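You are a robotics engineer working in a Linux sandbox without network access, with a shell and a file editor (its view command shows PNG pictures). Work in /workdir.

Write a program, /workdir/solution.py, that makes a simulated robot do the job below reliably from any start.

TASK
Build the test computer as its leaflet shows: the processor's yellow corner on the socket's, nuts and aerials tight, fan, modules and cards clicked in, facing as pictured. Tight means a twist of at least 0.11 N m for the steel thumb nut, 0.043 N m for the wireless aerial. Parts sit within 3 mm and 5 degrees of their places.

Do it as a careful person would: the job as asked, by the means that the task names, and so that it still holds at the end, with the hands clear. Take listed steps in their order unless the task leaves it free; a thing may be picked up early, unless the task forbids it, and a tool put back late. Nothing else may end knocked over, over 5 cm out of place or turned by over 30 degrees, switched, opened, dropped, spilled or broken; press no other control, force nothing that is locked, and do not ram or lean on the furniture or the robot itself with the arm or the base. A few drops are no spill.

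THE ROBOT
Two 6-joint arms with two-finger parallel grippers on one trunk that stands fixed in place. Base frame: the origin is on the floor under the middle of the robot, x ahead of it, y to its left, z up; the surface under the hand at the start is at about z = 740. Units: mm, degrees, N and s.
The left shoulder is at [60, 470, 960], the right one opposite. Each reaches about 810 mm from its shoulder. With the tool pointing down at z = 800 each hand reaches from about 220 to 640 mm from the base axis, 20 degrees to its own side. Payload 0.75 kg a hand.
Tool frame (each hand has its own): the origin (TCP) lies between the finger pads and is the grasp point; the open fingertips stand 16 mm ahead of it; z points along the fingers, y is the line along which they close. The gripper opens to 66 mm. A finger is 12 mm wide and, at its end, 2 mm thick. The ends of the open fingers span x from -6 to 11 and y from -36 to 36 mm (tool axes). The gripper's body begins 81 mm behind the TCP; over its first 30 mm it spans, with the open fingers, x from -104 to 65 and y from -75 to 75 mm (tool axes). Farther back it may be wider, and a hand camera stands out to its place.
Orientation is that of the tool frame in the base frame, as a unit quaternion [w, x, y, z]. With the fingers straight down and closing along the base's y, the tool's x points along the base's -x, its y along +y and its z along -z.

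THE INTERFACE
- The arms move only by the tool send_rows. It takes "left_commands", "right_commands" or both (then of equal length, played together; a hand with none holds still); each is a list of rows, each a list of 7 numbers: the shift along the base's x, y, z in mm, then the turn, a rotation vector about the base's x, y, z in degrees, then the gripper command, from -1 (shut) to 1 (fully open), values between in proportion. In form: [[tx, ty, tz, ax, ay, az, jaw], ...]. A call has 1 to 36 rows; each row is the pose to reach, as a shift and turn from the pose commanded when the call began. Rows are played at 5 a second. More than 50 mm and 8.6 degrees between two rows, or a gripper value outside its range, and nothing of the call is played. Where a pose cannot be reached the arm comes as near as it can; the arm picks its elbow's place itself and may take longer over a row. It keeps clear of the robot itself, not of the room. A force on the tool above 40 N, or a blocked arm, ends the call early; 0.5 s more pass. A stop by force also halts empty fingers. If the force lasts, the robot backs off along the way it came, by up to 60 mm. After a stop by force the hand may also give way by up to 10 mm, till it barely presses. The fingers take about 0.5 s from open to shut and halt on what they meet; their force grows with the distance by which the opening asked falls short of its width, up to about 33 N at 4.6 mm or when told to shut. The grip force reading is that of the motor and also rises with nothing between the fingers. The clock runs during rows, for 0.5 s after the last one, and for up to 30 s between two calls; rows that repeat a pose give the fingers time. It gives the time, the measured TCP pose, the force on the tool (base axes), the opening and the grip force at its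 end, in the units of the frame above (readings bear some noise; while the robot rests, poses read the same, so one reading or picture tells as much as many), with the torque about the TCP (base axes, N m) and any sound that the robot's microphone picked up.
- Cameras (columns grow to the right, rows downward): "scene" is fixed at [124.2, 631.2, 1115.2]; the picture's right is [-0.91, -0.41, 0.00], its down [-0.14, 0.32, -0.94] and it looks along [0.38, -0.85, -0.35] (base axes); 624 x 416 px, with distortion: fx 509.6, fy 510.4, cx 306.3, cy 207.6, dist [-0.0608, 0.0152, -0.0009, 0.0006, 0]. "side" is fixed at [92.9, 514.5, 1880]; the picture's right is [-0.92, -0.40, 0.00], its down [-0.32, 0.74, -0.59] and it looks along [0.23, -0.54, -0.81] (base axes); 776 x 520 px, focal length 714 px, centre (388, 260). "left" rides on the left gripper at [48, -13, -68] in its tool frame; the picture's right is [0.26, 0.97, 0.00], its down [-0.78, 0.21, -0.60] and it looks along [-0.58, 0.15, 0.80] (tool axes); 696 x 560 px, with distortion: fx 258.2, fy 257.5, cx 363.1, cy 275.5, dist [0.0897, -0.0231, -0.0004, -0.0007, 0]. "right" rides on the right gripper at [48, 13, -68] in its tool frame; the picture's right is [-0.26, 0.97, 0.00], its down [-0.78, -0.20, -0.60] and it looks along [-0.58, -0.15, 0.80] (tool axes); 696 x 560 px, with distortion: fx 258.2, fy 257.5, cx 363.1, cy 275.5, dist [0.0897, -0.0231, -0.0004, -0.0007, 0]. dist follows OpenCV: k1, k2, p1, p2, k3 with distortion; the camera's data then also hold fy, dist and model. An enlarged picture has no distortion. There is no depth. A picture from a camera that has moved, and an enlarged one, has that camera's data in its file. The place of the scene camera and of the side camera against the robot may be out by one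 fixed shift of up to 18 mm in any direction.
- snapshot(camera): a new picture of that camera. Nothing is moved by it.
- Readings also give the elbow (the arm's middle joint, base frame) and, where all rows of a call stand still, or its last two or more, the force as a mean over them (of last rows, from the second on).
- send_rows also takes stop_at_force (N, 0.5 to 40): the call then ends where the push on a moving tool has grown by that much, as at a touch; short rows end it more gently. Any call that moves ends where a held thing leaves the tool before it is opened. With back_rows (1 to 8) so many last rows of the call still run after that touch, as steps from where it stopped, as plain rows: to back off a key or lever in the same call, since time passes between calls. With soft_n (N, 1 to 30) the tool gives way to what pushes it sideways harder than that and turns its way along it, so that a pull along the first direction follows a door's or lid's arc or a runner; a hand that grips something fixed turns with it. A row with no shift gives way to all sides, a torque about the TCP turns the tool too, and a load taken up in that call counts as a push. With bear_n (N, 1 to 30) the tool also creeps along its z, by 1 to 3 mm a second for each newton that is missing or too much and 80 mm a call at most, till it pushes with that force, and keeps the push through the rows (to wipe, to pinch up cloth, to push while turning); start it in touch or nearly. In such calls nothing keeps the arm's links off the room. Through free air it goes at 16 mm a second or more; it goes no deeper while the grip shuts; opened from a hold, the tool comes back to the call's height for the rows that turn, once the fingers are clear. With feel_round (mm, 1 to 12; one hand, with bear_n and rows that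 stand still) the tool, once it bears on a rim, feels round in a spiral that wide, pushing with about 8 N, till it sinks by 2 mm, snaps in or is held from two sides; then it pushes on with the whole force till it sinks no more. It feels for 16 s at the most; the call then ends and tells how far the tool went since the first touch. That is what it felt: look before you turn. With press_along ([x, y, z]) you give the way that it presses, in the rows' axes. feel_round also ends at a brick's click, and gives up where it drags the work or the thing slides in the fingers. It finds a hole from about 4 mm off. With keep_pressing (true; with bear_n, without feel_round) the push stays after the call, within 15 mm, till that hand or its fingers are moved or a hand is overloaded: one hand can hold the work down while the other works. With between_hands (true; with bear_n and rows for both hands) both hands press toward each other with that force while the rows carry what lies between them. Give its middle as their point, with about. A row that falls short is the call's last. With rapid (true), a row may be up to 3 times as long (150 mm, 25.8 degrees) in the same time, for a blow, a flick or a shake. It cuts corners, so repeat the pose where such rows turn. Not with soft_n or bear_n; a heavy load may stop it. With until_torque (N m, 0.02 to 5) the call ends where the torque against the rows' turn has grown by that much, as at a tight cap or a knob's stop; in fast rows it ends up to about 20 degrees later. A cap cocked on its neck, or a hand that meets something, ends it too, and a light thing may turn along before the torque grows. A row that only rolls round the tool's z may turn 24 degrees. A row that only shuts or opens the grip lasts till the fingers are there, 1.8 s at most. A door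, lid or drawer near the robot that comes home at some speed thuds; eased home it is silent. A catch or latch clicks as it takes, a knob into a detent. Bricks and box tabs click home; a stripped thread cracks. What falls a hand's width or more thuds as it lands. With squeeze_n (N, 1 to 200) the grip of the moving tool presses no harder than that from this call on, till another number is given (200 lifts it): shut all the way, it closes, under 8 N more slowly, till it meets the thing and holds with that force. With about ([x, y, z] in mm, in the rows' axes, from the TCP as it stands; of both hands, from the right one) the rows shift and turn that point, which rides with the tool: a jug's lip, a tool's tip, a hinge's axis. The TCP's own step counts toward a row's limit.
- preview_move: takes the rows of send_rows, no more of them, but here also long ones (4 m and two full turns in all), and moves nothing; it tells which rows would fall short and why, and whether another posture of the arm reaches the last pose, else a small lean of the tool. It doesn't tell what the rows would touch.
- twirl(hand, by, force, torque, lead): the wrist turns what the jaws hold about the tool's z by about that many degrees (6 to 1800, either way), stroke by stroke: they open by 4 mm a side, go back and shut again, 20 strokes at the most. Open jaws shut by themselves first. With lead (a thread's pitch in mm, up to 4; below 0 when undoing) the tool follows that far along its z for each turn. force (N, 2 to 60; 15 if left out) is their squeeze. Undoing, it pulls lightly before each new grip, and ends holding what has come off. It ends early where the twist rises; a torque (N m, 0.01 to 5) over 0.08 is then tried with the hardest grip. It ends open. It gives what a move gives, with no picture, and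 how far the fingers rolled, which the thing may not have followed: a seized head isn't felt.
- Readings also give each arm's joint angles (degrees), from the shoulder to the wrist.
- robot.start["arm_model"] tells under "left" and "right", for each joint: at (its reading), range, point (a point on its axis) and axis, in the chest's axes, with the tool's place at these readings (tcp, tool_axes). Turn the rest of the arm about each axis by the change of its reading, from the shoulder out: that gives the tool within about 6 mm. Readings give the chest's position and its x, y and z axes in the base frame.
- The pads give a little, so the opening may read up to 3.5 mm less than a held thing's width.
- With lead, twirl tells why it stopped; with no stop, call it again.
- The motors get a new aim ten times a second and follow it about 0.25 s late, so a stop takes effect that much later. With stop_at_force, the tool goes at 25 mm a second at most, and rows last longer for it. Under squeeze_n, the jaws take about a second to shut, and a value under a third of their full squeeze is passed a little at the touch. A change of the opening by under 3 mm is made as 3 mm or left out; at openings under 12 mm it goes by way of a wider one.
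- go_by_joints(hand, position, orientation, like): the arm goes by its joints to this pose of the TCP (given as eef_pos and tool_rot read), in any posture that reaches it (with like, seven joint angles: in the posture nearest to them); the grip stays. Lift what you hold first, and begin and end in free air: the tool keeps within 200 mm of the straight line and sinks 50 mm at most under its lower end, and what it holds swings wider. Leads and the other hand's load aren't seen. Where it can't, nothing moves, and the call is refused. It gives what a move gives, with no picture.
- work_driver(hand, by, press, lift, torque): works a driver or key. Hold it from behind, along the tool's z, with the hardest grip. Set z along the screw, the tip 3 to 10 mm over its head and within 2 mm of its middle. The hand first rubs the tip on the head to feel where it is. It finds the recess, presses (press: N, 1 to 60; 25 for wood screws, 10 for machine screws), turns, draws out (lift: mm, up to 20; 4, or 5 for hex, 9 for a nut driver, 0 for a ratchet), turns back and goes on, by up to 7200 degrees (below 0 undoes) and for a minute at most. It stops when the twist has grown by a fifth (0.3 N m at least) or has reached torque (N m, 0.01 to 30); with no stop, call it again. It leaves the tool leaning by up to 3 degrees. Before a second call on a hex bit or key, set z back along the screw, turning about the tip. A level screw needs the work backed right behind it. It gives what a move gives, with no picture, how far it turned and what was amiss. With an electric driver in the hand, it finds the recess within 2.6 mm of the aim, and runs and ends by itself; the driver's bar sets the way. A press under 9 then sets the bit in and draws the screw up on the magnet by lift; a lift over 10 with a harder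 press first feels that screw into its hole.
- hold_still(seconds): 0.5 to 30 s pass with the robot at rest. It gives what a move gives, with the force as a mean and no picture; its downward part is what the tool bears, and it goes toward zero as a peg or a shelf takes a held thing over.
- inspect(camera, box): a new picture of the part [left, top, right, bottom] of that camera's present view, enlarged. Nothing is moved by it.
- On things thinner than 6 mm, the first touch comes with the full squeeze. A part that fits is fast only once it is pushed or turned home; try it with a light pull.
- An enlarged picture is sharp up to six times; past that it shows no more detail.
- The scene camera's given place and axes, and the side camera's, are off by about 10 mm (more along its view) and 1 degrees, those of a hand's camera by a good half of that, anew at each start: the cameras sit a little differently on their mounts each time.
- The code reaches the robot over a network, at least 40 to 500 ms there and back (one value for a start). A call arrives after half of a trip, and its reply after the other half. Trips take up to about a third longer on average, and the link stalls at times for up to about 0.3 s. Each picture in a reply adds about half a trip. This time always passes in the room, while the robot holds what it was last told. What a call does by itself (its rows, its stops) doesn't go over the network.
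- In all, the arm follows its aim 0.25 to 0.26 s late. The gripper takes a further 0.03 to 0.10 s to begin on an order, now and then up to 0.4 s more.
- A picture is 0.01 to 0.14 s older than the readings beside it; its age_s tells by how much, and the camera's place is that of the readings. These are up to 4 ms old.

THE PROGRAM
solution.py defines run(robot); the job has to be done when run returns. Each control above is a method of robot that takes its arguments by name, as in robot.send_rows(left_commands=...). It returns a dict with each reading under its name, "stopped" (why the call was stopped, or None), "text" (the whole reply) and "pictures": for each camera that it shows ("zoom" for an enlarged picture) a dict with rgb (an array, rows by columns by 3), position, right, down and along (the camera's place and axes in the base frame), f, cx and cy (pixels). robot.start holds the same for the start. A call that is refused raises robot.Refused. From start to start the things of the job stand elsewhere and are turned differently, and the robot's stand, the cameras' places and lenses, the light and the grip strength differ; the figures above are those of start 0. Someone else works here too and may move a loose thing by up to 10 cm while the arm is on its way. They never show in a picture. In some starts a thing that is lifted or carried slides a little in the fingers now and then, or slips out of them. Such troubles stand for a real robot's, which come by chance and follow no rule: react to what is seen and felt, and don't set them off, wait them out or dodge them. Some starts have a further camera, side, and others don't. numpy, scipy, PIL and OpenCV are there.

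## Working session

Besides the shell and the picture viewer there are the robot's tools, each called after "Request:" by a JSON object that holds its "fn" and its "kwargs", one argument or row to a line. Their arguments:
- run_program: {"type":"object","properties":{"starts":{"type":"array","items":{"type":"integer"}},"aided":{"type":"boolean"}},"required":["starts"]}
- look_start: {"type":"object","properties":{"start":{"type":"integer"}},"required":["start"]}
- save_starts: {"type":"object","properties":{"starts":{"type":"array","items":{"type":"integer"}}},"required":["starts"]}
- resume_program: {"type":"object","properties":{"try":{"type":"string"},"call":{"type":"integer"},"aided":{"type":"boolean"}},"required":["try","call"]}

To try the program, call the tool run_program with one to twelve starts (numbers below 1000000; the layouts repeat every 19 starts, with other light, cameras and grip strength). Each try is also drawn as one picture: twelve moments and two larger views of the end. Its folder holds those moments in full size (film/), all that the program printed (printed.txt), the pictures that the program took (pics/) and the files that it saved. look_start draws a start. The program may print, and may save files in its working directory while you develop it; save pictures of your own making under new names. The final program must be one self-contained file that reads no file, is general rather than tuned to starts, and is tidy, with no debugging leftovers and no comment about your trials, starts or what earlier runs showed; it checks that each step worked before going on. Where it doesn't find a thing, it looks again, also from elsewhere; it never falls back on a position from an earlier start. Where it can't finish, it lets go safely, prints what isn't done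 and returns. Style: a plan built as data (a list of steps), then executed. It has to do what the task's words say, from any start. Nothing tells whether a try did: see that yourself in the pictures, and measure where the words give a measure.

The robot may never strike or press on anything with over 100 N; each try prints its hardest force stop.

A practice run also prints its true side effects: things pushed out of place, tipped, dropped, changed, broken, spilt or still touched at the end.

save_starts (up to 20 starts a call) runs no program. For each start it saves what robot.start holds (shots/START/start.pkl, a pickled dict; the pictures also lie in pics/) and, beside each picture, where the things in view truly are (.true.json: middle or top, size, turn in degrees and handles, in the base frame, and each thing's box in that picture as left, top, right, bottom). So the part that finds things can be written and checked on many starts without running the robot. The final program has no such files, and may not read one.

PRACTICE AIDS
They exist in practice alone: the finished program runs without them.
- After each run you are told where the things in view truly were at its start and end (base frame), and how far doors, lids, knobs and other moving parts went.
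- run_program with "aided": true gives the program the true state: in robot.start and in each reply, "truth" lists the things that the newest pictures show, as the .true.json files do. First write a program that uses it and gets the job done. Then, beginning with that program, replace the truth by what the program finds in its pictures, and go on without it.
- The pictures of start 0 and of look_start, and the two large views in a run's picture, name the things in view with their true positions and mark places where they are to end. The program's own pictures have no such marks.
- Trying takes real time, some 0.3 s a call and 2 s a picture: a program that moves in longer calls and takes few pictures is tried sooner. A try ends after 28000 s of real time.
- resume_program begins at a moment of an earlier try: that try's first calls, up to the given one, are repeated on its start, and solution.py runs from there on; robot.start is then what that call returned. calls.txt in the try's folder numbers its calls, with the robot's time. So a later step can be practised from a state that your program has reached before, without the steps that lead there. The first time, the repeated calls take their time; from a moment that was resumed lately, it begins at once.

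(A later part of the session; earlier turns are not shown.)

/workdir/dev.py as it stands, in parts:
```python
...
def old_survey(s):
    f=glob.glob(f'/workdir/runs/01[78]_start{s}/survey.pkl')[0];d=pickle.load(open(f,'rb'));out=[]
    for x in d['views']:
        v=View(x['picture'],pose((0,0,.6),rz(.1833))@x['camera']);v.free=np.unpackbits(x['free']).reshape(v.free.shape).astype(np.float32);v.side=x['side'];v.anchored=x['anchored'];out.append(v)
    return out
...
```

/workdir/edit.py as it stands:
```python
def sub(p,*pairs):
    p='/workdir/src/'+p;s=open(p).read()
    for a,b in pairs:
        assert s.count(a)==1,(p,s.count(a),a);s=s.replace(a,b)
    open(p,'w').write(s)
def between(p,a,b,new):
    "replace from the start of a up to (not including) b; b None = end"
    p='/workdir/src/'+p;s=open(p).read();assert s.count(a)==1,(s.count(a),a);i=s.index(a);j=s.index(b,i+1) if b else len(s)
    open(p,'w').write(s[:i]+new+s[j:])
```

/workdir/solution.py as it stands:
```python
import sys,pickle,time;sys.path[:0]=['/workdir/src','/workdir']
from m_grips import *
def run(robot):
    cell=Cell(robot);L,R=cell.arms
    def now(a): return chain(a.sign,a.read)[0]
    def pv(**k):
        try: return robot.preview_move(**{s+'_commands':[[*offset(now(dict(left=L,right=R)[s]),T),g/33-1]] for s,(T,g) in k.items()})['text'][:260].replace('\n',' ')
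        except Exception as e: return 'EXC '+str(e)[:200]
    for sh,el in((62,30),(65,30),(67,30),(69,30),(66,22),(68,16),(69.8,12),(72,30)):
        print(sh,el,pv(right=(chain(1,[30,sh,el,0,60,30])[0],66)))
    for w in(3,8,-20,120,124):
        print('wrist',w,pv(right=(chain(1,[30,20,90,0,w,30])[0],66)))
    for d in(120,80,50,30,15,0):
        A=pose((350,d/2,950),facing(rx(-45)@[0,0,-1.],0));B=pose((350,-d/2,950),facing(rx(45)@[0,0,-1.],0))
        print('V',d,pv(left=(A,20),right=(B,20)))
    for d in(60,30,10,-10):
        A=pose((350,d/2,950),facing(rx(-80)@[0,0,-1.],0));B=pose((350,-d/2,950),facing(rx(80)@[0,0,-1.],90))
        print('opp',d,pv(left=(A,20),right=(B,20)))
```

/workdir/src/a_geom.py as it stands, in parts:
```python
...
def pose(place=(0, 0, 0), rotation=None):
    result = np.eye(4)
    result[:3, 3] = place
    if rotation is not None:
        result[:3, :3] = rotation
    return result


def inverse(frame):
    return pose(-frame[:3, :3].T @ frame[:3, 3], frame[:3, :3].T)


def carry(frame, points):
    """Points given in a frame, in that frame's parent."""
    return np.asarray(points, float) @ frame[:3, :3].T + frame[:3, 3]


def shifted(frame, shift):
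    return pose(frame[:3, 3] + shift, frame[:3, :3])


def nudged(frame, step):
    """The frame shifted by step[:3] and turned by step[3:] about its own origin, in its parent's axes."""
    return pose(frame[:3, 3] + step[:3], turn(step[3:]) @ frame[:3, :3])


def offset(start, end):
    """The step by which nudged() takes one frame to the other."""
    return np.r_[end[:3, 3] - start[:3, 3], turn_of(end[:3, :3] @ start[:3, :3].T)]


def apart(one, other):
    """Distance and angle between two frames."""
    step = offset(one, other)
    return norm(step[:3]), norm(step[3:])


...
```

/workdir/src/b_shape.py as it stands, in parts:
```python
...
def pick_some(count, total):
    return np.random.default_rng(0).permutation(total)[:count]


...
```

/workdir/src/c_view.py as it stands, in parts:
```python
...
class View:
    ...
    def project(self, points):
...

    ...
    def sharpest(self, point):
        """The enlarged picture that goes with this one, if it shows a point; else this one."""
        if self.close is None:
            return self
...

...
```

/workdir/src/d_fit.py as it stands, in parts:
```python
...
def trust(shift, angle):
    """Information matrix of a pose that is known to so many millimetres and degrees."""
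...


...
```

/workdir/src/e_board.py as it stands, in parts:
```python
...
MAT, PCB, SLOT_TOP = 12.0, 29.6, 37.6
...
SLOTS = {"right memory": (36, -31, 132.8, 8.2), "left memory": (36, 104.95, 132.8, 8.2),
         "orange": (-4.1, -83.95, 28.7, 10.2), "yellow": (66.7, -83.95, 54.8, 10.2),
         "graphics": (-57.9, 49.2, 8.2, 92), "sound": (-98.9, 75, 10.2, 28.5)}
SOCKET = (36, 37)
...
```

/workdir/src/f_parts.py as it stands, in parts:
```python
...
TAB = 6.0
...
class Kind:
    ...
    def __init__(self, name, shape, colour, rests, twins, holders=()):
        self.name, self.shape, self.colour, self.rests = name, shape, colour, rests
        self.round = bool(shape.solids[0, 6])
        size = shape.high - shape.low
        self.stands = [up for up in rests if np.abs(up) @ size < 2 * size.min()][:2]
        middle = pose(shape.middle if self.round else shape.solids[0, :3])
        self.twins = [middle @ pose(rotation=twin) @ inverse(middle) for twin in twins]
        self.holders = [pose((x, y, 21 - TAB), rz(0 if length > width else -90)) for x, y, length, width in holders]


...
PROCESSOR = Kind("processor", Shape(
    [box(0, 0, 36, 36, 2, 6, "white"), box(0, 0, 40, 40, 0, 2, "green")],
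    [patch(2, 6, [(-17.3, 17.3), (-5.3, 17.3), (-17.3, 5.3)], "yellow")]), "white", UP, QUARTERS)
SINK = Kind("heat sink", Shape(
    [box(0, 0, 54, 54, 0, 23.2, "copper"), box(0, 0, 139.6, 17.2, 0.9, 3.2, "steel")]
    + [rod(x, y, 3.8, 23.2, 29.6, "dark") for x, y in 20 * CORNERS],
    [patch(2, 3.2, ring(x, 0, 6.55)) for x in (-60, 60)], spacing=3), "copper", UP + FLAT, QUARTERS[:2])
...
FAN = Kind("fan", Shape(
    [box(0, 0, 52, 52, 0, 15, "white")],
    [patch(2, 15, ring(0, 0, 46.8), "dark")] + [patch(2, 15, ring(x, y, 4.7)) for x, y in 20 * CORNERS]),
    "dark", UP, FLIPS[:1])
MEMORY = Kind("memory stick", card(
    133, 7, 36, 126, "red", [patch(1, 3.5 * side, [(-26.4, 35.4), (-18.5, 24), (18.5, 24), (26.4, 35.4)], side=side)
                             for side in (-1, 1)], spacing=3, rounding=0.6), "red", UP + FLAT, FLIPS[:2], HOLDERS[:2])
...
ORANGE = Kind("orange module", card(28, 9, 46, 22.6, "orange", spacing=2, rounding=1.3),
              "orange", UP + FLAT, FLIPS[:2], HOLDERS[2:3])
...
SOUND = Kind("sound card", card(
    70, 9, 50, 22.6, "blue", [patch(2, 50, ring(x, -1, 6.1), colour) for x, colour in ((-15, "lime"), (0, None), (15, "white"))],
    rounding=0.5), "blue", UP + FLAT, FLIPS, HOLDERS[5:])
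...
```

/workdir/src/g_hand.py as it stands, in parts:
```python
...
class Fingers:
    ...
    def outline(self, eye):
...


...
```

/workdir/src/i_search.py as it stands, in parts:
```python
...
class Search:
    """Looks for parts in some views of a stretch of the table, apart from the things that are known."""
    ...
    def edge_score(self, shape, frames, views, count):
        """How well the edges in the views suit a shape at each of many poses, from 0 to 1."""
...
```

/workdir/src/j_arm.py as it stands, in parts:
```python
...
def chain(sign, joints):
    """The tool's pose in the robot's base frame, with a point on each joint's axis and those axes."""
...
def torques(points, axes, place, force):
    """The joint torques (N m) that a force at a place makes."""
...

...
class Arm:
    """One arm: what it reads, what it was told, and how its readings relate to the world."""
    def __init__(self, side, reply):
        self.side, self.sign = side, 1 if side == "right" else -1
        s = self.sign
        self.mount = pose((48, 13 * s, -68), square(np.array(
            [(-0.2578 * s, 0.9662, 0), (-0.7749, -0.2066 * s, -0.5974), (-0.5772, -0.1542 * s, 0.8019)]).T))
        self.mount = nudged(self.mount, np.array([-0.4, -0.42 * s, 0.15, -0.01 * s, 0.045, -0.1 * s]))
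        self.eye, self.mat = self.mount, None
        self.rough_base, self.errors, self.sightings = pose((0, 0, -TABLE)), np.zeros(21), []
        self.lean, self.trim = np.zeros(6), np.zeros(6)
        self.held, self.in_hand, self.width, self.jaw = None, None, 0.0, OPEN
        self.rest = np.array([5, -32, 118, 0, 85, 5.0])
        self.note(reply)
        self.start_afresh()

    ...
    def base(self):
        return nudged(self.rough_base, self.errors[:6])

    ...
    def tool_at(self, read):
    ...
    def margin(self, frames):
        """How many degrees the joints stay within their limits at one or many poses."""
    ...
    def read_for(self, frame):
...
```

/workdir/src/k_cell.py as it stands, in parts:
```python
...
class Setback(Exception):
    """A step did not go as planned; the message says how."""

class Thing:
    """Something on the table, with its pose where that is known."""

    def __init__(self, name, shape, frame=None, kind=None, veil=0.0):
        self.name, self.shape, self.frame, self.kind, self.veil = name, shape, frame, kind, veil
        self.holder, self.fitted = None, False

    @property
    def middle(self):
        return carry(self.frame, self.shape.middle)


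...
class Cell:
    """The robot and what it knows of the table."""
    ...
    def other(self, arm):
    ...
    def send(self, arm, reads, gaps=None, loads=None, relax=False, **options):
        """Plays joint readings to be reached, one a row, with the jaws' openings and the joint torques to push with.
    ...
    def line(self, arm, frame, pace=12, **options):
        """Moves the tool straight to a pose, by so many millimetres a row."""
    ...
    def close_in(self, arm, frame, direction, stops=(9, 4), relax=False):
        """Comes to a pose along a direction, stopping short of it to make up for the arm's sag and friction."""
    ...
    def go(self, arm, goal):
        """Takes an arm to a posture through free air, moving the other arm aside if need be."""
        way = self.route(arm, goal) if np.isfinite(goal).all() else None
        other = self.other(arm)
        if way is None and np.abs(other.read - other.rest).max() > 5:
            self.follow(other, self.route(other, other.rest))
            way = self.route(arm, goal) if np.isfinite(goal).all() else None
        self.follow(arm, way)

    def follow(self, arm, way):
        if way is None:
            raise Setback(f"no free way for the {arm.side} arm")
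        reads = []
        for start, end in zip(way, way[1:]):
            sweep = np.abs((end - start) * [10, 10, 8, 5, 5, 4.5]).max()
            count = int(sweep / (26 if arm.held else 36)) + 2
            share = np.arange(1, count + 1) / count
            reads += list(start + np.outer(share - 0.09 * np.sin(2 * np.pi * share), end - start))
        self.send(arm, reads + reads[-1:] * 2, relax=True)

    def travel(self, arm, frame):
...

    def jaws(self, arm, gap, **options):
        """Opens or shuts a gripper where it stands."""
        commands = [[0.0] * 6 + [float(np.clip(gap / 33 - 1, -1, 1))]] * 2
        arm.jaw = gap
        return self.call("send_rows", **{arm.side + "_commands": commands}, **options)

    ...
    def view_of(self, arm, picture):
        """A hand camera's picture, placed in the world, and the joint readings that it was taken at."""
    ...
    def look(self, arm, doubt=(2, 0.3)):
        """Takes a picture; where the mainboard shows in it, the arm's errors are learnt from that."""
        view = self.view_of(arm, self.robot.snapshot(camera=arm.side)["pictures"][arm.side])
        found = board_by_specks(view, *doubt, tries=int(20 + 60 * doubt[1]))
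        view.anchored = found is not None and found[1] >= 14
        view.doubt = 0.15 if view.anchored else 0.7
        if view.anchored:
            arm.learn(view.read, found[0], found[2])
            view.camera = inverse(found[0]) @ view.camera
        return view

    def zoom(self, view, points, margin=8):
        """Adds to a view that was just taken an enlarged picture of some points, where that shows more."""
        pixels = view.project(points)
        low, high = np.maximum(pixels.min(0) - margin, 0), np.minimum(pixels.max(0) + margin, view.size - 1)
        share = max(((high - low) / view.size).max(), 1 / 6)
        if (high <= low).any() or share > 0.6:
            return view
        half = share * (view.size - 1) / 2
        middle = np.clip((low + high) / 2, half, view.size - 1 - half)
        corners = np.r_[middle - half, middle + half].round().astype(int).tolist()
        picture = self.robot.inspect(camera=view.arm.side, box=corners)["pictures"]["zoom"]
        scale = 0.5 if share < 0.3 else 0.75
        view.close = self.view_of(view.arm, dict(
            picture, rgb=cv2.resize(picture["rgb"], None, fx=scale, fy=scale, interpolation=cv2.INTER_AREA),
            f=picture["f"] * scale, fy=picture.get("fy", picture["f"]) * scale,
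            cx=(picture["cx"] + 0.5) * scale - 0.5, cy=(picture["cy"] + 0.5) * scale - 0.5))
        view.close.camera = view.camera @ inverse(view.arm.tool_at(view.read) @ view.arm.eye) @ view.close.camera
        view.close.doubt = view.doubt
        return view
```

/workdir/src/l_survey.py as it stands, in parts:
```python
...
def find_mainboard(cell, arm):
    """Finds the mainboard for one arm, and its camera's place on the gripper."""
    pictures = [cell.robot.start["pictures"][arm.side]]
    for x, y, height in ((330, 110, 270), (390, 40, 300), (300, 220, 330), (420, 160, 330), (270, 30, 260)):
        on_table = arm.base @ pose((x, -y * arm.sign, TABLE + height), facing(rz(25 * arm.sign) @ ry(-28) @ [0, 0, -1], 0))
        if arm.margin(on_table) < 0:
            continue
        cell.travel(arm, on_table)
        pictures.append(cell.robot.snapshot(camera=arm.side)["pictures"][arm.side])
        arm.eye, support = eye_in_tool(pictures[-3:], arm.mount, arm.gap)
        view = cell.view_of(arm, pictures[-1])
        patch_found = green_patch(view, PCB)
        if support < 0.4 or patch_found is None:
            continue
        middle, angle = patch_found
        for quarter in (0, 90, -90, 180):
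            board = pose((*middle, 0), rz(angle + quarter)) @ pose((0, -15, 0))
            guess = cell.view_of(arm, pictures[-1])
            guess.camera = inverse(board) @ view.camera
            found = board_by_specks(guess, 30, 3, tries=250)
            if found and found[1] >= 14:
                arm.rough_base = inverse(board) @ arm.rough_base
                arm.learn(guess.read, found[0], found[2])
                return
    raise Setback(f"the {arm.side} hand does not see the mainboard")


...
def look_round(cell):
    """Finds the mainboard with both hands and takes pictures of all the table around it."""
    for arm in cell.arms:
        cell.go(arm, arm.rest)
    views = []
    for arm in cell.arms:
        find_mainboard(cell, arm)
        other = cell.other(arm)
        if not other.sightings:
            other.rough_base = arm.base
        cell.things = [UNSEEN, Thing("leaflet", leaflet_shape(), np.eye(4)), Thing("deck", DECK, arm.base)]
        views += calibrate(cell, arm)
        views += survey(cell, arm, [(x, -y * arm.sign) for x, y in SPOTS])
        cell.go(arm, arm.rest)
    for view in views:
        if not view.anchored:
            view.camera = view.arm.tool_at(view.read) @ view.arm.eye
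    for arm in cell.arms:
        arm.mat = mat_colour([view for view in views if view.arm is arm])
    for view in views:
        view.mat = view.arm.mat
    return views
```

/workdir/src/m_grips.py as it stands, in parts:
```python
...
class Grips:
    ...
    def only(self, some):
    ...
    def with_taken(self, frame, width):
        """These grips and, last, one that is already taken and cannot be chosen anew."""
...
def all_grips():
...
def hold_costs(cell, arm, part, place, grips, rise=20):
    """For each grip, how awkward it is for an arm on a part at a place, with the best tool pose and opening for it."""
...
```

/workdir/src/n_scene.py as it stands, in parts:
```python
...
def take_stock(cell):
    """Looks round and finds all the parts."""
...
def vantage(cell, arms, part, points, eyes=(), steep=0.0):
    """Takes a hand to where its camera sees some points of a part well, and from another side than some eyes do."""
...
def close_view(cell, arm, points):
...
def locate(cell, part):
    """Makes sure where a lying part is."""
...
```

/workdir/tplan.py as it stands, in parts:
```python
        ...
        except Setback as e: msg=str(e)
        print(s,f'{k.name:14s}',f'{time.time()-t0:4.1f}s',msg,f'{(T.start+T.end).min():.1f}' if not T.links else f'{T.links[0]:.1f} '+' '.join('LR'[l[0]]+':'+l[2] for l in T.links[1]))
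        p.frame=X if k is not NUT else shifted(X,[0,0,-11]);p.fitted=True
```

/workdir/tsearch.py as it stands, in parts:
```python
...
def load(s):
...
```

```bash
cd /workdir && ./py - <<'E'
from edit import *
sub('f_parts.py',("< 2 * size.min()][:2]","< 1.6 * size.min()][:2]"))
sub('j_arm.py',("        return nudged(self.rough_base, self.errors[:6])","        return self.local @ nudged(self.rough_base, self.errors[:6])"),
("        self.lean, self.trim = np.zeros(6), np.zeros(6)\n        self.held","        self.local = np.eye(4)      # what the last picture showed to be amiss just here\n        self.held"),
("self.held, self.in_hand, self.width, self.jaw = None, None, 0.0, OPEN","self.held, self.in_hand, self.grip, self.width, self.jaw = None, None, None, 0.0, OPEN"))
sub('k_cell.py',('''        reads = []
        for start, end in zip(way, way[1:]):''','''        reads, arm.local = [], np.eye(4)
        for start, end in zip(way, way[1:]):'''),
('''        view = self.view_of(arm, self.robot.snapshot(camera=arm.side)["pictures"][arm.side])
''','''        arm.local = np.eye(4)
        view = self.view_of(arm, self.robot.snapshot(camera=arm.side)["pictures"][arm.side])
'''),
('''            view.camera = inverse(found[0]) @ view.camera
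''','''            view.camera = inverse(found[0]) @ view.camera
            arm.local = view.camera @ inverse(arm.tool_at(view.read) @ arm.eye)
'''),
('''        view.close.camera = view.camera @ inverse(view.arm.tool_at(view.read) @ view.arm.eye) @ view.close.camera
''',''),
('''    def jaws(self, arm, gap, **options):''','''    def press(self, arm, frame, point, forces, **options):
        """Goes to a pose and pushes there with one force after the other, at a point of the world."""
        read = arm.read_for(frame)
        _, points, axes = chain(arm.sign, read)
        loads = [torques(points, axes, carry(inverse(arm.base), point), force @ arm.base[:3, :3]) for force in np.array(forces, float)]
        return self.send(arm, list(np.linspace(arm.aim, read, len(loads) + 1)[1:]), loads=loads, **options)

    def jaws(self, arm, gap, **options):'''))
sub('l_survey.py',('''    for view in views:
        if not view.anchored:
            view.camera''','''    for view in views:
        view.arm.local = np.eye(4)
        if not view.anchored:
            view.camera'''))
E
cat > src/p_hold.py <<'E'
from o_plan import *


# ---------------------------------------------------------------- taking, passing on and letting go

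DOWN = np.array([0, 0, -1.0])
PINCH = pose((3.5, 0, 12))


def above(frame, height):
    return shifted(frame, -height * DOWN)


def backed(tool, distance):
    return tool @ pose((0, 0, -distance))


def pinched(arm, in_hand):
    """The pose in the hand that is nearest to a given one and lies flat between the pads."""
    nominal = inverse(PINCH) @ inverse(arm.grip)
    step = offset(np.eye(4), inverse(PINCH) @ in_hand @ inverse(nominal))
    return PINCH @ nudged(np.eye(4), step * [1, 0, 1, 0, 1, 0]) @ nominal


def hiders(cell, part):
    return [(thing.shape.solids, thing.frame) for thing in cell.things if thing.frame is not None and thing is not part
            and norm(thing.middle - part.middle) < thing.shape.radius + part.shape.radius + 60]


def measure(cell, part, views):
    """Fits a held part's pose in the hand to some views; gives how well the edges support it."""
    arm, shape = part.holder, part.shape
    pinch, expected = arm.tool @ PINCH, arm.tool @ pinched(arm, arm.in_hand)
    slopes = block_diag(pinch[:3, :3].T, pinch[:3, :3].T)
    slopes[:3, 3:] = pinch[:3, :3].T @ np.radians(np.cross(np.eye(3), pinch[:3, 3] - expected[:3, 3])).T
    belief = slopes.T @ trust((4, 0.3, 4), (1.5, 8, 1.5)) @ slopes
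    sharp = [view.sharpest(carry(expected, shape.points[0])) if view.close is None else view.close for view in views]
    slides = np.random.default_rng(0).normal(size=(1500, 6)) * [3, 0, 3, 0, 7, 0]
    frames = np.array([pinch @ nudged(np.eye(4), slide) for slide in slides]) @ inverse(pinch) @ expected
    frames = frames[np.argsort(-Search(views, [], [], (0, 0), (5, 5)).edge_score(shape, frames, sharp, 100))[:3]]
    others = hiders(cell, part)
    frame, support = max((fit(shape, start, sharp, (1.5, 1, 0.6, 0.35, 0.25), (expected, belief), others)
                          for start in (expected, *frames)), key=lambda found: found[1])
    arm.in_hand, part.frame = inverse(arm.tool) @ frame, frame
    return support


def around(part, frame=None):
    """Points that frame a part in a picture."""
    shape = part.shape
    return carry(part.frame if frame is None else frame, shape.middle + 1.2 * (shape.corners - shape.middle))


def check_hold(cell, arm):
    """Makes sure that a part is still between the fingers."""
    part = arm.held
    if part and not -4.5 < arm.gap - arm.width < 2.5:
        arm.held, part.holder = None, None
        part.frame = None
        raise Setback(f"the {part.name} has slipped from the {arm.side} hand")


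def come_near(cell, arm, poses):
    """Takes an arm through free air to the first of some poses that it can get to."""
    for frame in poses:
        if arm.margin(frame) > -1:
            with contextlib.suppress(NoWay):
                return cell.travel(arm, frame)
    raise NoWay(f"no free way for the {arm.side} arm")


def take(cell, arm, part, grip, width, gap):
    """Closes a hand on a part, whether that lies or is held out by the other hand."""
    cell.jaws(arm, gap)
    come_near(cell, arm, [backed(part.frame @ grip, back) for back in (45, 30, 60, 18)])
    view = close_view(cell, arm, around(part)).sharpest(part.middle)
    view.doubt = 0.05
    place, support = fit(part.shape, part.frame, [view], (2, 1.2, 0.7, 0.4), (part.frame, trust(1.2, 2)), hiders(cell, part))
    if support < 0.3:
        raise Setback(f"the {part.name} is not where it was")
    tool = place @ grip
    cell.close_in(arm, tool, tool[:3, 2], (14, 8, 4))
    arm.grip, arm.width = grip, width
    in_hand = pinched(arm, inverse(arm.tool) @ place)
    if gap > width + 9:
        cell.jaws(arm, width + 6)
    cell.jaws(arm, 0)
    if not -4.5 < arm.gap - width < 2.5:
        cell.jaws(arm, gap)
        cell.line(arm, backed(tool, 30))
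        raise Setback(f"the {arm.side} hand did not get hold of the {part.name}")
    arm.held, arm.in_hand, part.holder = part, in_hand, arm


def let_go(cell, arm, gap):
    """Opens a hand and draws it back."""
    part, arm.held = arm.held, None
    if part and part.holder is arm:
        part.holder = None
    cell.jaws(arm, gap)
    tool = arm.tool_at(arm.aim)
    for back in (40, 25, 15):
        if arm.margin(backed(tool, back)) > -2:
            return cell.line(arm, backed(tool, back), 8, relax=True)


def pick_up(cell, arm, part, grips):
    _, tools, gaps = hold_costs(cell, arm, part, part.frame, grips)
    part.frame = tools[0] @ inverse(grips.frames[0])
    take(cell, arm, part, grips.frames[0], grips.widths[0], gaps[0])
    cell.line(arm, above(arm.tool_at(arm.aim), 20), 5, relax=True)
    check_hold(cell, arm)
    measure(cell, part, [close_view(cell, arm, around(part))])


def carry_over(cell, part, place, heights):
    """Brings a held part over a place; gives the one of its like poses that suits the hand, and the opening there."""
    arm = part.holder
    grips = cell.grips[part.kind].with_taken(inverse(arm.in_hand), arm.width).only([-1])
    _, tools, gaps = hold_costs(cell, arm, part, place, grips)
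    come_near(cell, arm, [above(tools[0], height) for height in heights])
    check_hold(cell, arm)
    return tools[0] @ arm.in_hand, max(gaps[0], min(arm.width + 6, OPEN))


def put_down(cell, part, place):
    arm = part.holder
    place, gap = carry_over(cell, part, place, (20, 15, 30))
    measure(cell, part, [close_view(cell, arm, around(part))])
    cell.close_in(arm, above(place, -1.2) @ inverse(arm.in_hand), DOWN, (12, 7, 3))
    let_go(cell, arm, gap)
    part.frame = place


def hand_over(cell, part, grip, width, place):
    giver, taker = part.holder, cell.other(part.holder)
    cell.travel(giver, place @ inverse(giver.in_hand))
    check_hold(cell, giver)
    measure(cell, part, [close_view(cell, giver, around(part))])
    take(cell, taker, part, grip, width, min(width + 10, OPEN))
    let_go(cell, giver, min(giver.width + 10, OPEN))
    check_hold(cell, taker)
    measure(cell, part, [close_view(cell, taker, around(part))])


def bring(cell, part, goal, pushed=False):
    """Takes a part from grip to grip till it is held by one that suits a goal; without a goal, sets it aside."""
    for _ in range(12):
        if not part.holder:
            locate(cell, part)
        arm, grips, action, target = Transfer(cell, part, goal, pushed).solve()
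        if not part.holder:
            pick_up(cell, arm, part, grips)
        elif action == "hand over":
            hand_over(cell, part, *target)
        elif action == "put down":
            put_down(cell, part, target)
            if goal is None:
                return
        else:
            return
    raise Setback(f"the {part.name} does not get into a fitting grip")
E
./py - <<'E'
from edit import *
sub('k_cell.py',('''class Thing:''','''class NoWay(Setback):
    """An arm cannot get to a pose through free air."""


class Thing:'''),('''raise Setback(f"no free way for''','''raise NoWay(f"no free way for'''),
('''        if way is None and np.abs(other.read - other.rest).max() > 5:''','''        if way is None and not other.held and np.abs(other.read - other.rest).max() > 5:'''))
sub('p_hold.py',("[view.sharpest(carry(expected, shape.points[0])) if view.close is None else view.close for view in views]","[view.close or view for view in views]"))
E
cat > build.py <<'E'
import glob,re,sys
out=[]
for f in sorted(glob.glob('/workdir/src/[a-z]_*.py')):
    s=re.sub(r'^from [a-z]_\w+ import \*\n+','',open(f).read(),flags=re.M);out.append(s.strip('\n'))
code='\n\n\n'.join(out)+'\n'
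if len(sys.argv)>1:
    code+='\n\nimport sys;sys.path[:0]=["/workdir"]\nexec(compile(%r,"hooks","exec"))\n'%open('/workdir/hooks.py').read()
    if sys.argv[1]!='-': code+=open(sys.argv[1]).read()
    code+='\nRESUME=%r\n'%(sys.argv[2] if len(sys.argv)>2 else None)
open('/workdir/solution.py','w').write(code);compile(code,'solution.py','exec')
E
cat > hooks.py <<'E'
import pickle,time,os,io,traceback,glob
from PIL import Image
np.set_printoptions(precision=2,suppress=True,linewidth=200)
G=globals()
class Rec:
    def __init__(s,robot,n=0): s.r=robot;s.n=n;s.start=robot.start;s.Refused=robot.Refused;s.last=None;s.log=open('log.txt','a');s.t=0
    def __getattr__(s,name):
        def f(**k):
            s.n+=1;r=getattr(s.r,name)(**k)
            if 'left_eef_pos' in r: s.last=r;s.t=r.get('time_s',0)
            extra=[l for l in r['text'].split('\n') if not l.startswith(('left_','right_','time_s','chest')) and name not in('snapshot','inspect')]
            if extra: say('   >>',name,' / '.join(extra)[:300])
            return r
        return f
REC=[None]
def say(*a):
    t=f'[{REC[0].n}] '+' '.join(str(x) for x in a);print(t);REC[0].log.write(t+'\n');REC[0].log.flush()
NAMED={k:v for k,v in G.items() if isinstance(v,(Kind,Shape,Thing))}
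NAMED.update({k+'.shape':v.shape for k,v in list(NAMED.items()) if isinstance(v,Kind)})
IDS={id(v):k for k,v in NAMED.items()}
class Pk(pickle.Pickler):
    def persistent_id(s,o):
        if id(o) in IDS: return IDS[id(o)]
        if isinstance(o,Rec): return '@robot'
        if isinstance(o,type) and G.get(o.__name__) is o and o.__module__==Cell.__module__: return '#'+o.__name__
class Un(pickle.Unpickler):
    def persistent_load(s,k): return REC[0] if k=='@robot' else G[k[1:]] if k[0]=='#' else NAMED[k]
def checkpoint(cell,label):
    g=cell.__dict__.pop('grips',None)
    with open(f'ck_{REC[0].n:04d}_{label.replace(" ","_")}.pkl','wb') as f: Pk(f).dump((REC[0].n,cell))
    cell.grips=g
def begin(robot):
    REC[0]=Rec(robot)
    if RESUME:
        n,cell=Un(open(glob.glob('/workdir/runs/'+RESUME+'*')[0],'rb')).load();REC[0].n=n
        say('resumed; joint mismatch',[np.abs(a.read-Arm(a.side,robot.start).read).max().round(2) for a in cell.arms])
    else:
        cell=Cell(REC[0]);take_stock(cell);checkpoint(cell,'stock')
    cell.grips=all_grips();return cell
def overlay(v,items,size=(330,264)):
    k=2;im=np.ascontiguousarray(cv2.resize((255*(v.rgb/255.)**(1/1.3)).astype(np.uint8),None,fx=k,fy=k,interpolation=cv2.INTER_CUBIC));U=[]
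    for sh,X in items:
        u=(v.project(carry(X,sh.outline(carry(inverse(X),v.camera[:3,3]))[0]))+.5)*k-.5;U.append(u)
    u=np.clip(U[0],0,im.shape[1::-1]) if len(U[0]) else np.array([[0,0],im.shape[1::-1]]);c=(u.min(0)+u.max(0))/2;h=float(np.clip(max((u.max(0)-u.min(0))*[.5,.625])*1.35,60,im.shape[1]/2))
    im=cv2.resize(cv2.getRectSubPix(im,(int(2*h),int(1.6*h)),(float(c[0]),float(c[1]))),size,interpolation=cv2.INTER_AREA)
    for j,u in enumerate(U):
        for p in (u-c)*size[0]/int(2*h)+np.array(size)/2-.5:
            if np.abs(p).max()<2000: cv2.circle(im,(int(p[0]*16),int(p[1]*16)),12,((255,0,255),(0,255,0))[j>0],-1,cv2.LINE_AA,4)
    return im
def shot(label,views,items):
    os.makedirs('dbg',exist_ok=True);im=np.hstack([overlay(v,items) for v in views]);cv2.putText(im,f'{REC[0].n} {label}',(3,14),0,.45,(255,255,0),1)
    Image.fromarray(im).save(f'dbg/{REC[0].n:04d}_{label.replace(" ","_")}.jpg',quality=88)
def pack(v): return None if v is None else dict(picture=v.picture,camera=v.camera,free=np.packbits(v.free>.5),doubt=v.doubt,mat=v.mat,close=pack(v.close),side=v.arm.side)
def keep(label,views,**k):
    if KEEP[0]: os.makedirs('dbg',exist_ok=True);pickle.dump(dict(views=[pack(v) for v in views],**k),open(f'dbg/{REC[0].n:04d}_{label.replace(" ","_")}.pkl','wb'))
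KEEP=[True]
def wrap(name,owner=None):
    def deco(h):
        f=getattr(owner,name) if owner else G[name]
        def g(*a,**k): return h(f,*a,**k)
        setattr(owner,name,g) if owner else G.__setitem__(name,g)
    return deco
def tilt(X): return round(float(np.degrees(np.arccos(np.clip(X[2,2],-1,1)))),1)
@wrap('measure')
def _(f,cell,part,views,*a,**k):
    arm=part.holder;before=arm.in_hand;keep('hand',views,kind=part.name,tool=arm.tool,in_hand=before,grip=arm.grip,others=hiders(cell,part));r=f(cell,part,views,*a,**k)
    say('  measure',part.name,f'sup {r:.2f} gap {arm.gap:.1f}','change',offset(np.eye(4),inverse(PINCH)@arm.in_hand@inverse(before)@PINCH),'doubt',[v.doubt for v in views])
    shot('hand',[v.close or v for v in views],[(part.shape,part.frame)]);return r
@wrap('find',Search)
def _(f,s,kind,*a,**k):
    q,X=f(s,kind,*a,**k)
    if X is not None and a:
        c=carry(X,kind.shape.middle);say('  find',kind.name,f'{q:.2f}',c,'tilt',tilt(X),'moved %.1f %.0f'%apart(X@pose(kind.shape.middle),a[0][0]@pose(kind.shape.middle)))
        shot('find',[v.sharpest(c) for v in s.views],[(kind.shape,X)]);keep('find',s.views,kind=kind.name,hint=a[0][0],found=X,known=[(IDS.get(id(a)),b) for a,b in s.known])
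    elif q<.33: say('  coarse',kind.name,f'{q:.2f}')
    return q,X
@wrap('solve',Transfer)
def _(f,T):
    T.links=None;t0=time.process_time();r=f(T);a,g,act,tg=r
    say('  plan',T.part.name,a.side,act,f'{time.process_time()-t0:.1f}s',f'{(T.start+T.end).min():.1f}' if not T.links else f'{T.links[0]:.1f} '+' '.join('LR'[l[0]]+':'+l[2] for l in T.links[1]));return r
FITS=[None]
@wrap('fit')
def _(f,*a,**k):
    r=f(*a,**k);FITS[0]=(a,r);return r
@wrap('take')
def _(f,cell,arm,part,grip,width,gap):
    X=part.frame;FITS[0]=None
    try: return f(cell,arm,part,grip,width,gap)
    finally:
        if FITS[0]:
            a,(Y,sup)=FITS[0];say('  take',part.name,arm.side,f'tilt {180-tilt(Y@grip):.0f} open {gap:.0f} sup {sup:.2f} refit',offset(X,Y),f'gap {arm.gap:.1f}/{width}','miss',offset(Y@grip,arm.tool));shot('take',a[2],[(part.shape,Y)])
def part_of(cell,kind): return [t for t in cell.things if t.kind is kind and not t.fitted][0]
def state(cell,arm): 
    r=REC[0].last;return f"F {np.array(r.get(arm.side+'_mean force',r[arm.side+'_force']))} T {np.array(r[arm.side+'_torque'])}"
E
cat > sh.py <<'E'
"contact sheet of dbg pictures: sh.py rundir [first last] [width]"
import sys,glob,cv2,numpy as np
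d=sorted(glob.glob('/workdir/runs/'+sys.argv[1]+'*'))[-1];a,b=(int(sys.argv[2]),int(sys.argv[3])) if len(sys.argv)>3 else (0,9999);pat=sys.argv[4] if len(sys.argv)>4 else ''
ims=[cv2.imread(f) for f in sorted(glob.glob(d+f'/dbg/*{pat}*.jpg')) if a<=int(f.split('/')[-1][:4])<=b]
tiles=[im[:,i:i+330] for im in ims for i in range(0,im.shape[1],330)];n=4 if len(tiles)<=16 else 6
tiles+=[np.zeros_like(tiles[0])]*(-len(tiles)%n);o=np.vstack([np.hstack(tiles[i:i+n]) for i in range(0,len(tiles),n)])
if n>4:o=cv2.resize(o,None,fx=.75,fy=.75,interpolation=cv2.INTER_AREA)
cv2.imwrite('/tmp/a.png',o);print(d,len(tiles))
E
cat > exp.py <<'E'
def slot(k): x,y,a,b=SLOTS[k];return pose((x,y,SLOT_TOP-TAB),rz(0 if a>b else -90))
def hover(cell,part,goal,entry):
    arm=part.holder;place,gap=carry_over(cell,part,goal,(entry+12,entry+18,entry+8))
    low=part.shape.points[part.shape.points[:,2]<8];pts=carry(part.frame,low[pick_some(8,len(low))])
    obs=vantage(cell,[cell.other(arm)],part,pts,[(arm.tool@arm.eye)[:3,3]],-0.5)
    v=close_view(cell,arm,around(part));measure(cell,part,[v]);own=part.frame
    if obs: measure(cell,part,[v,close_view(cell,obs,around(part))]);say('  own vs both',offset(own,part.frame))
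    return place,gap,obs
def peek(cell,obs,part,X,label):
    v=close_view(cell,obs,around(part,X));Y,s=fit(part.shape,X,[v.close or v],(1.5,1,.5,.3),(X,trust(1,2)),hiders(cell,part));shot(label,[v.close or v],[(part.shape,Y)]);say('  peek',label,f'{s:.2f}',offset(X,Y))
def insert(cell,kind,goal,entry,forces):
    part=part_of(cell,kind);bring(cell,part,goal,True);arm=part.holder;checkpoint(cell,'held '+part.name)
    place,gap,obs=hover(cell,part,goal,entry);tool=place@inverse(arm.in_hand)
    cell.close_in(arm,above(tool,entry+1),DOWN,(7,3.5));say('  at entry',offset(above(place,entry+1),part.frame),state(cell,arm));checkpoint(cell,'entry '+part.name)
    cell.line(arm,tool,4);say('  lowered',offset(place,part.frame),state(cell,arm))
    for F in forces:
        cell.heard='';cell.press(arm,tool,place[:3,3],[F*DOWN]*4);say('  push',F,offset(place,part.frame),state(cell,arm),'gap',arm.gap)
        if 'click' in cell.heard: break
    cell.press(arm,tool,place[:3,3],[0*DOWN]*3);let_go(cell,arm,gap);part.frame=place;part.fitted=True
    if obs: peek(cell,obs,part,place,'after')
    checkpoint(cell,'done '+part.name)
def run(robot):
    cell=begin(robot)
    if cell.arms[0].base[1,3]<0:
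        insert(cell,PROCESSOR,pose((*SOCKET,33.6)),3,(2,5));insert(cell,SINK,pose((*SOCKET,39.6)),15,(2,5));insert(cell,FAN,pose((*SOCKET,62.8)),7,(3,6,10,15,20,25))
    else:
        insert(cell,MEMORY,slot('right memory'),6,(3,6,10,15,20,25));insert(cell,ORANGE,slot('orange'),6,(3,6,10,15,20,25));insert(cell,SOUND,slot('sound'),6,(3,6,10,15,20,25))
E
./py build.py exp.py
```

```text
(no output)
```

Request:
{"fn": "run_program", "kwargs": {
  "starts": [9,0]
}}

```text
start 9: the program crashed; ended at 177 s after 79 calls; force stops 0; side effects: none; picture: runs/020_start9/film.png
truly, at the start (base frame, mm): processor middle [320.0, 280.0, 765.0], turned -90.0 degrees; copper heat sink middle [419.0, 459.0, 763.0], turned -14.0 degrees; steel thumb nut middle [258.0, 341.0, 747.0], turned -152.0 degrees; steel thumb nut middle [606.0, 294.0, 748.0], turned 167.0 degrees; cooler fan middle [558.0, 489.0, 747.0], turned -113.0 degrees; red memory stick middle [495.0, -105.0, 773.0], turned -90.0 degrees; red memory stick middle [495.0, -150.0, 773.0], turned -90.0 degrees; yellow power module middle [596.0, -202.0, 747.0], turned -1.0 degrees; orange drive module middle [450.0, -215.0, 778.0], turned -90.0 degrees; graphics card middle [563.0, -297.0, 755.0], turned -165.0 degrees; blue sound card middle [315.0, -172.0, 780.0], turned -90.0 degrees; wireless aerial middle [540.0, 400.0, 803.0], turned -90.0 degrees; wireless aerial middle [485.0, 345.0, 803.0], turned -90.0 degrees; test bench mainboard middle [440.0, 80.0, 774.0], turned -90.0 degrees; computer parts board middle [425.0, 80.0, 751.0], turned -90.0 degrees
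truly, at the end (base frame, mm): processor middle [319.0, 280.0, 765.0], turned -90.0 degrees; copper heat sink middle [419.0, 459.0, 763.0], turned -14.0 degrees; steel thumb nut middle [258.0, 341.0, 747.0], turned -152.0 degrees; steel thumb nut middle [606.0, 294.0, 748.0], turned 167.0 degrees; cooler fan middle [558.0, 489.0, 747.0], turned -113.0 degrees; red memory stick middle [495.0, -105.0, 773.0], turned -90.0 degrees; red memory stick middle [495.0, -150.0, 773.0], turned -90.0 degrees; yellow power module middle [596.0, -202.0, 747.0], turned -1.0 degrees; orange drive module middle [450.0, -215.0, 778.0], turned -90.0 degrees; graphics card middle [563.0, -297.0, 755.0], turned -165.0 degrees; blue sound card middle [315.0, -172.0, 780.0], turned -90.0 degrees; wireless aerial middle [540.0, 400.0, 803.0], turned -90.0 degrees; wireless aerial middle [485.0, 345.0, 803.0], turned -90.0 degrees; test bench mainboard middle [440.0, 80.0, 774.0], turned -90.0 degrees; computer parts board middle [425.0, 80.0, 751.0], turned -90.0 degrees
llow a turn about the tool's z of: [90.0, -250.0]
[66]   find processor 0.43 [-120.19  198.61   23.4 ] tilt 0.5 moved 1.7 1
[66]   plan processor left set in 0.0s 1.3
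[67]    >> send_rows left joints allow a turn about the tool's z of: [90.0, -250.0]
[68]    >> send_rows left joints allow a turn about the tool's z of: [300.0, -50.0]
[69]    >> send_rows left joints allow a turn about the tool's z of: [300.0, -50.0]
[72]    >> send_rows left joints allow a turn about the tool's z of: [300.0, -50.0]
[73]    >> send_rows left joints allow a turn about the tool's z of: [300.0, -50.0]
[74]    >> send_rows left joints allow a turn about the tool's z of: [300.0, -50.0]
[75]    >> send_rows left joints allow a turn about the tool's z of: [300.0, -50.0]
[76]    >> send_rows left joints allow a turn about the tool's z of: [300.0, -50.0]
[77]    >> send_rows left joints allow a turn about the tool's z of: [300.0, -50.0]
[78]    >> send_rows left joints allow a turn about the tool's z of: [300.0, -50.0]
[79]    >> send_rows left joints allow a turn about the tool's z of: [300.0, -50.0]
[79]   take processor left tilt 0 open 60 sup 0.78 refit [-0.42  1.27  0.56  0.05 -0.02 -0.01] gap 59.8/40.0 miss [-0.94  1.02 27.24  0.14  0.65 -0.06]
Traceback (most recent call last):
  File "solution.py", line 2135, in run
    insert(cell,PROCESSOR,pose((*SOCKET,33.6)),3,(2,5));insert(cell,SINK,pose((*SOCKET,39.6)),15,(2,5));insert(cell,FAN,pose((*SOCKET,62.8)),7,(3,6,10,15,20,25))
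    ~~~~~~^^^^^^^^^^^^^^^^^^^^^^^^^^^^^^^^^^^^^^^^^^^^^
  File "solution.py", line 2122, in insert
    part=part_of(cell,kind);bring(cell,part,goal,True);arm=part.holder;checkpoint(cell,'held '+part.name)
                            ~~~~~^^^^^^^^^^^^^^^^^^^^^
  File "solution.py", line 2097, in bring
    pick_up(cell, arm, part, grips)
    ~~~~~~~^^^^^^^^^^^^^^^^^^^^^^^^
  File "solution.py", line 2054, in pick_up
    take(cell, arm, part, grips.frames[0], grips.widths[0], gaps[0])
    ~~~~^^^^^^^^^^^^^^^^^^^^^^^^^^^^^^^^^^^^^^^^^^^^^^^^^^^^^^^^^^^^
  File "hooks", line 60, in g
  File "hooks", line 88, in _
  File "solution.py", line 2035, in take
    raise Setback(f"the {arm.side} hand did not get hold of the {part.name}")
<run_path>.Setback: the left hand did not get hold of the processor

start 0: the program ran to its end; ended at 326 s after 178 calls; force stops 0; side effects: none; picture: runs/020_start0/film.png
truly, at the start (base frame, mm): processor middle [320.0, 80.0, 765.0], turned -90.0 degrees; copper heat sink middle [299.0, 169.0, 767.0], turned -71.0 degrees; steel thumb nut middle [542.0, 106.0, 759.0], turned -170.0 degrees; steel thumb nut middle [590.0, -116.0, 748.0], turned -131.0 degrees; cooler fan middle [400.0, 80.0, 759.0], turned -90.0 degrees; red memory stick middle [495.0, -305.0, 773.0], turned -90.0 degrees; red memory stick middle [495.0, -350.0, 773.0], turned -90.0 degrees; yellow power module middle [528.0, -475.0, 756.0], turned -90.0 degrees; orange drive module middle [450.0, -415.0, 778.0], turned -90.0 degrees; graphics card middle [334.0, -472.0, 760.0], turned 162.0 degrees; blue sound card middle [315.0, -372.0, 780.0], turned -90.0 degrees; wireless aerial middle [540.0, 200.0, 803.0], turned -90.0 degrees;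 wireless aerial middle [485.0, 145.0, 803.0], turned -90.0 degrees; test bench mainboard middle [440.0, -120.0, 774.0], turned -90.0 degrees; computer parts board middle [425.0, -120.0, 751.0], turned -90.0 degrees; test computer leaflet middle [751.0, -116.0, 873.0], turned -99.0 degrees
truly, at the end (base frame, mm): processor middle [320.0, 80.0, 765.0], turned -90.0 degrees; copper heat sink middle [299.0, 169.0, 767.0], turned -71.0 degrees; steel thumb nut middle [542.0, 106.0, 759.0], turned -170.0 degrees; steel thumb nut middle [590.0, -116.0, 748.0], turned -131.0 degrees; cooler fan middle [400.0, 80.0, 759.0], turned -90.0 degrees; red memory stick middle [475.0, -153.0, 792.0], turned -90.0 degrees; red memory stick middle [495.0, -350.0, 773.0], turned -90.0 degrees; yellow power module middle [528.0, -480.0, 754.0], turned -90.0 degrees; orange drive module middle [434.0, -204.0, 795.0], turned -89.0 degrees; graphics card middle [334.0, -477.0, 759.0], turned 163.0 degrees; blue sound card middle [339.0, -45.0, 797.0], turned -91.0 degrees; wireless aerial middle [540.0, 200.0, 803.0], turned -90.0 degrees; wireless aerial middle [485.0, 145.0, 803.0], turned -90.0 degrees; test bench mainboard middle [438.0, -121.0, 774.0], turned -90.0 degrees; computer parts board middle [425.0, -120.0, 751.0], turned -90.0 degrees; test computer leaflet middle [751.0, -116.0, 873.0], turned -99.0 degrees
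 z of: [180.0, -170.0]
[158]    >> send_rows right joints allow a turn about the tool's z of: [200.0, -140.0]
[159]    >> send_rows left joints allow a turn about the tool's z of: [280.0, -60.0]
[161]   measure sound card sup 0.63 gap 7.8 change [ 0.6  -0.14  0.2  -0.24  0.17  0.26] doubt [0.15]
[163]   measure sound card sup 0.60 gap 7.8 change [-0.33 -0.04  0.83 -0.02 -0.03  0.03] doubt [0.15, 0.7]
[163]   own vs both [ 0.02  0.33 -0.84  0.03  0.01 -0.04]
[164]    >> send_rows right joints allow a turn about the tool's z of: [200.0, -140.0]
[165]    >> send_rows right joints allow a turn about the tool's z of: [200.0, -140.0]
[166]    >> send_rows right joints allow a turn about the tool's z of: [200.0, -140.0]
[166]   at entry [ 0.08 -0.65 -0.3  -0.29  0.12 -0.21] F [-0.24 -0.99  1.22] T [-0.1   0.05  0.03]
[167]    >> send_rows right joints allow a turn about the tool's z of: [200.0, -140.0]
[167]   lowered [-0.69  0.51  4.71 -0.2   0.04 -0.12] F [-1.85 -2.57 10.02] T [-0.17  0.17 -0.01]
[168]    >> send_rows right joints allow a turn about the tool's z of: [200.0, -140.0] / heard: snap
[168]   push 3 [-0.86  0.38  0.93  0.04 -0.04 -0.19] F [-1.84 -2.49  8.38] T [ 0.12 -0.08  0.03] gap 7.8
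[169]    >> send_rows right joints allow a turn about the tool's z of: [200.0, -140.0]
[169]   push 6 [-0.96  0.28  0.43  0.04 -0.04 -0.19] F [ 0.7   0.36 13.19] T [-0.16  0.14 -0.03] gap 7.8
[170]    >> send_rows right joints allow a turn about the tool's z of: [200.0, -140.0]
[170]   push 10 [-1.21  0.01  0.43 -0.2   0.04 -0.19] F [-2.62 -4.04 15.32] T [ 0.14 -0.15  0.04] gap 7.8
[171]    >> send_rows right joints allow a turn about the tool's z of: [200.0, -140.0]
[171]   push 15 [-1.26 -0.04  0.42 -0.12  0.12 -0.19] F [-0.43 -0.61 21.65] T [-0.22  0.07  0.04] gap 7.8
[172]    >> send_rows right joints allow a turn about the tool's z of: [200.0, -140.0]
[172]   push 20 [-1.26 -0.14  0.22 -0.12  0.12 -0.19] F [-0.25 -0.45 26.97] T [-0.07 -0.09  0.  ] gap 7.8
[173]    >> send_rows right joints allow a turn about the tool's z of: [200.0, -140.0]
[173]   push 25 [-1.36 -0.34  0.02 -0.12  0.12 -0.19] F [ 1.29  1.15 33.03] T [-0.26  0.08  0.01] gap 7.8
[174]    >> send_rows right joints allow a turn about the tool's z of: [200.0, -140.0]
[175]    >> send_rows right joints allow a turn about the tool's z of: [200.0, -140.0]
[176]    >> send_rows right joints allow a turn about the tool's z of: [200.0, -140.0]
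[178]   peek after 0.58 [-1.04 -0.71 -0.38 -0.07  0.61 -0.59]
```

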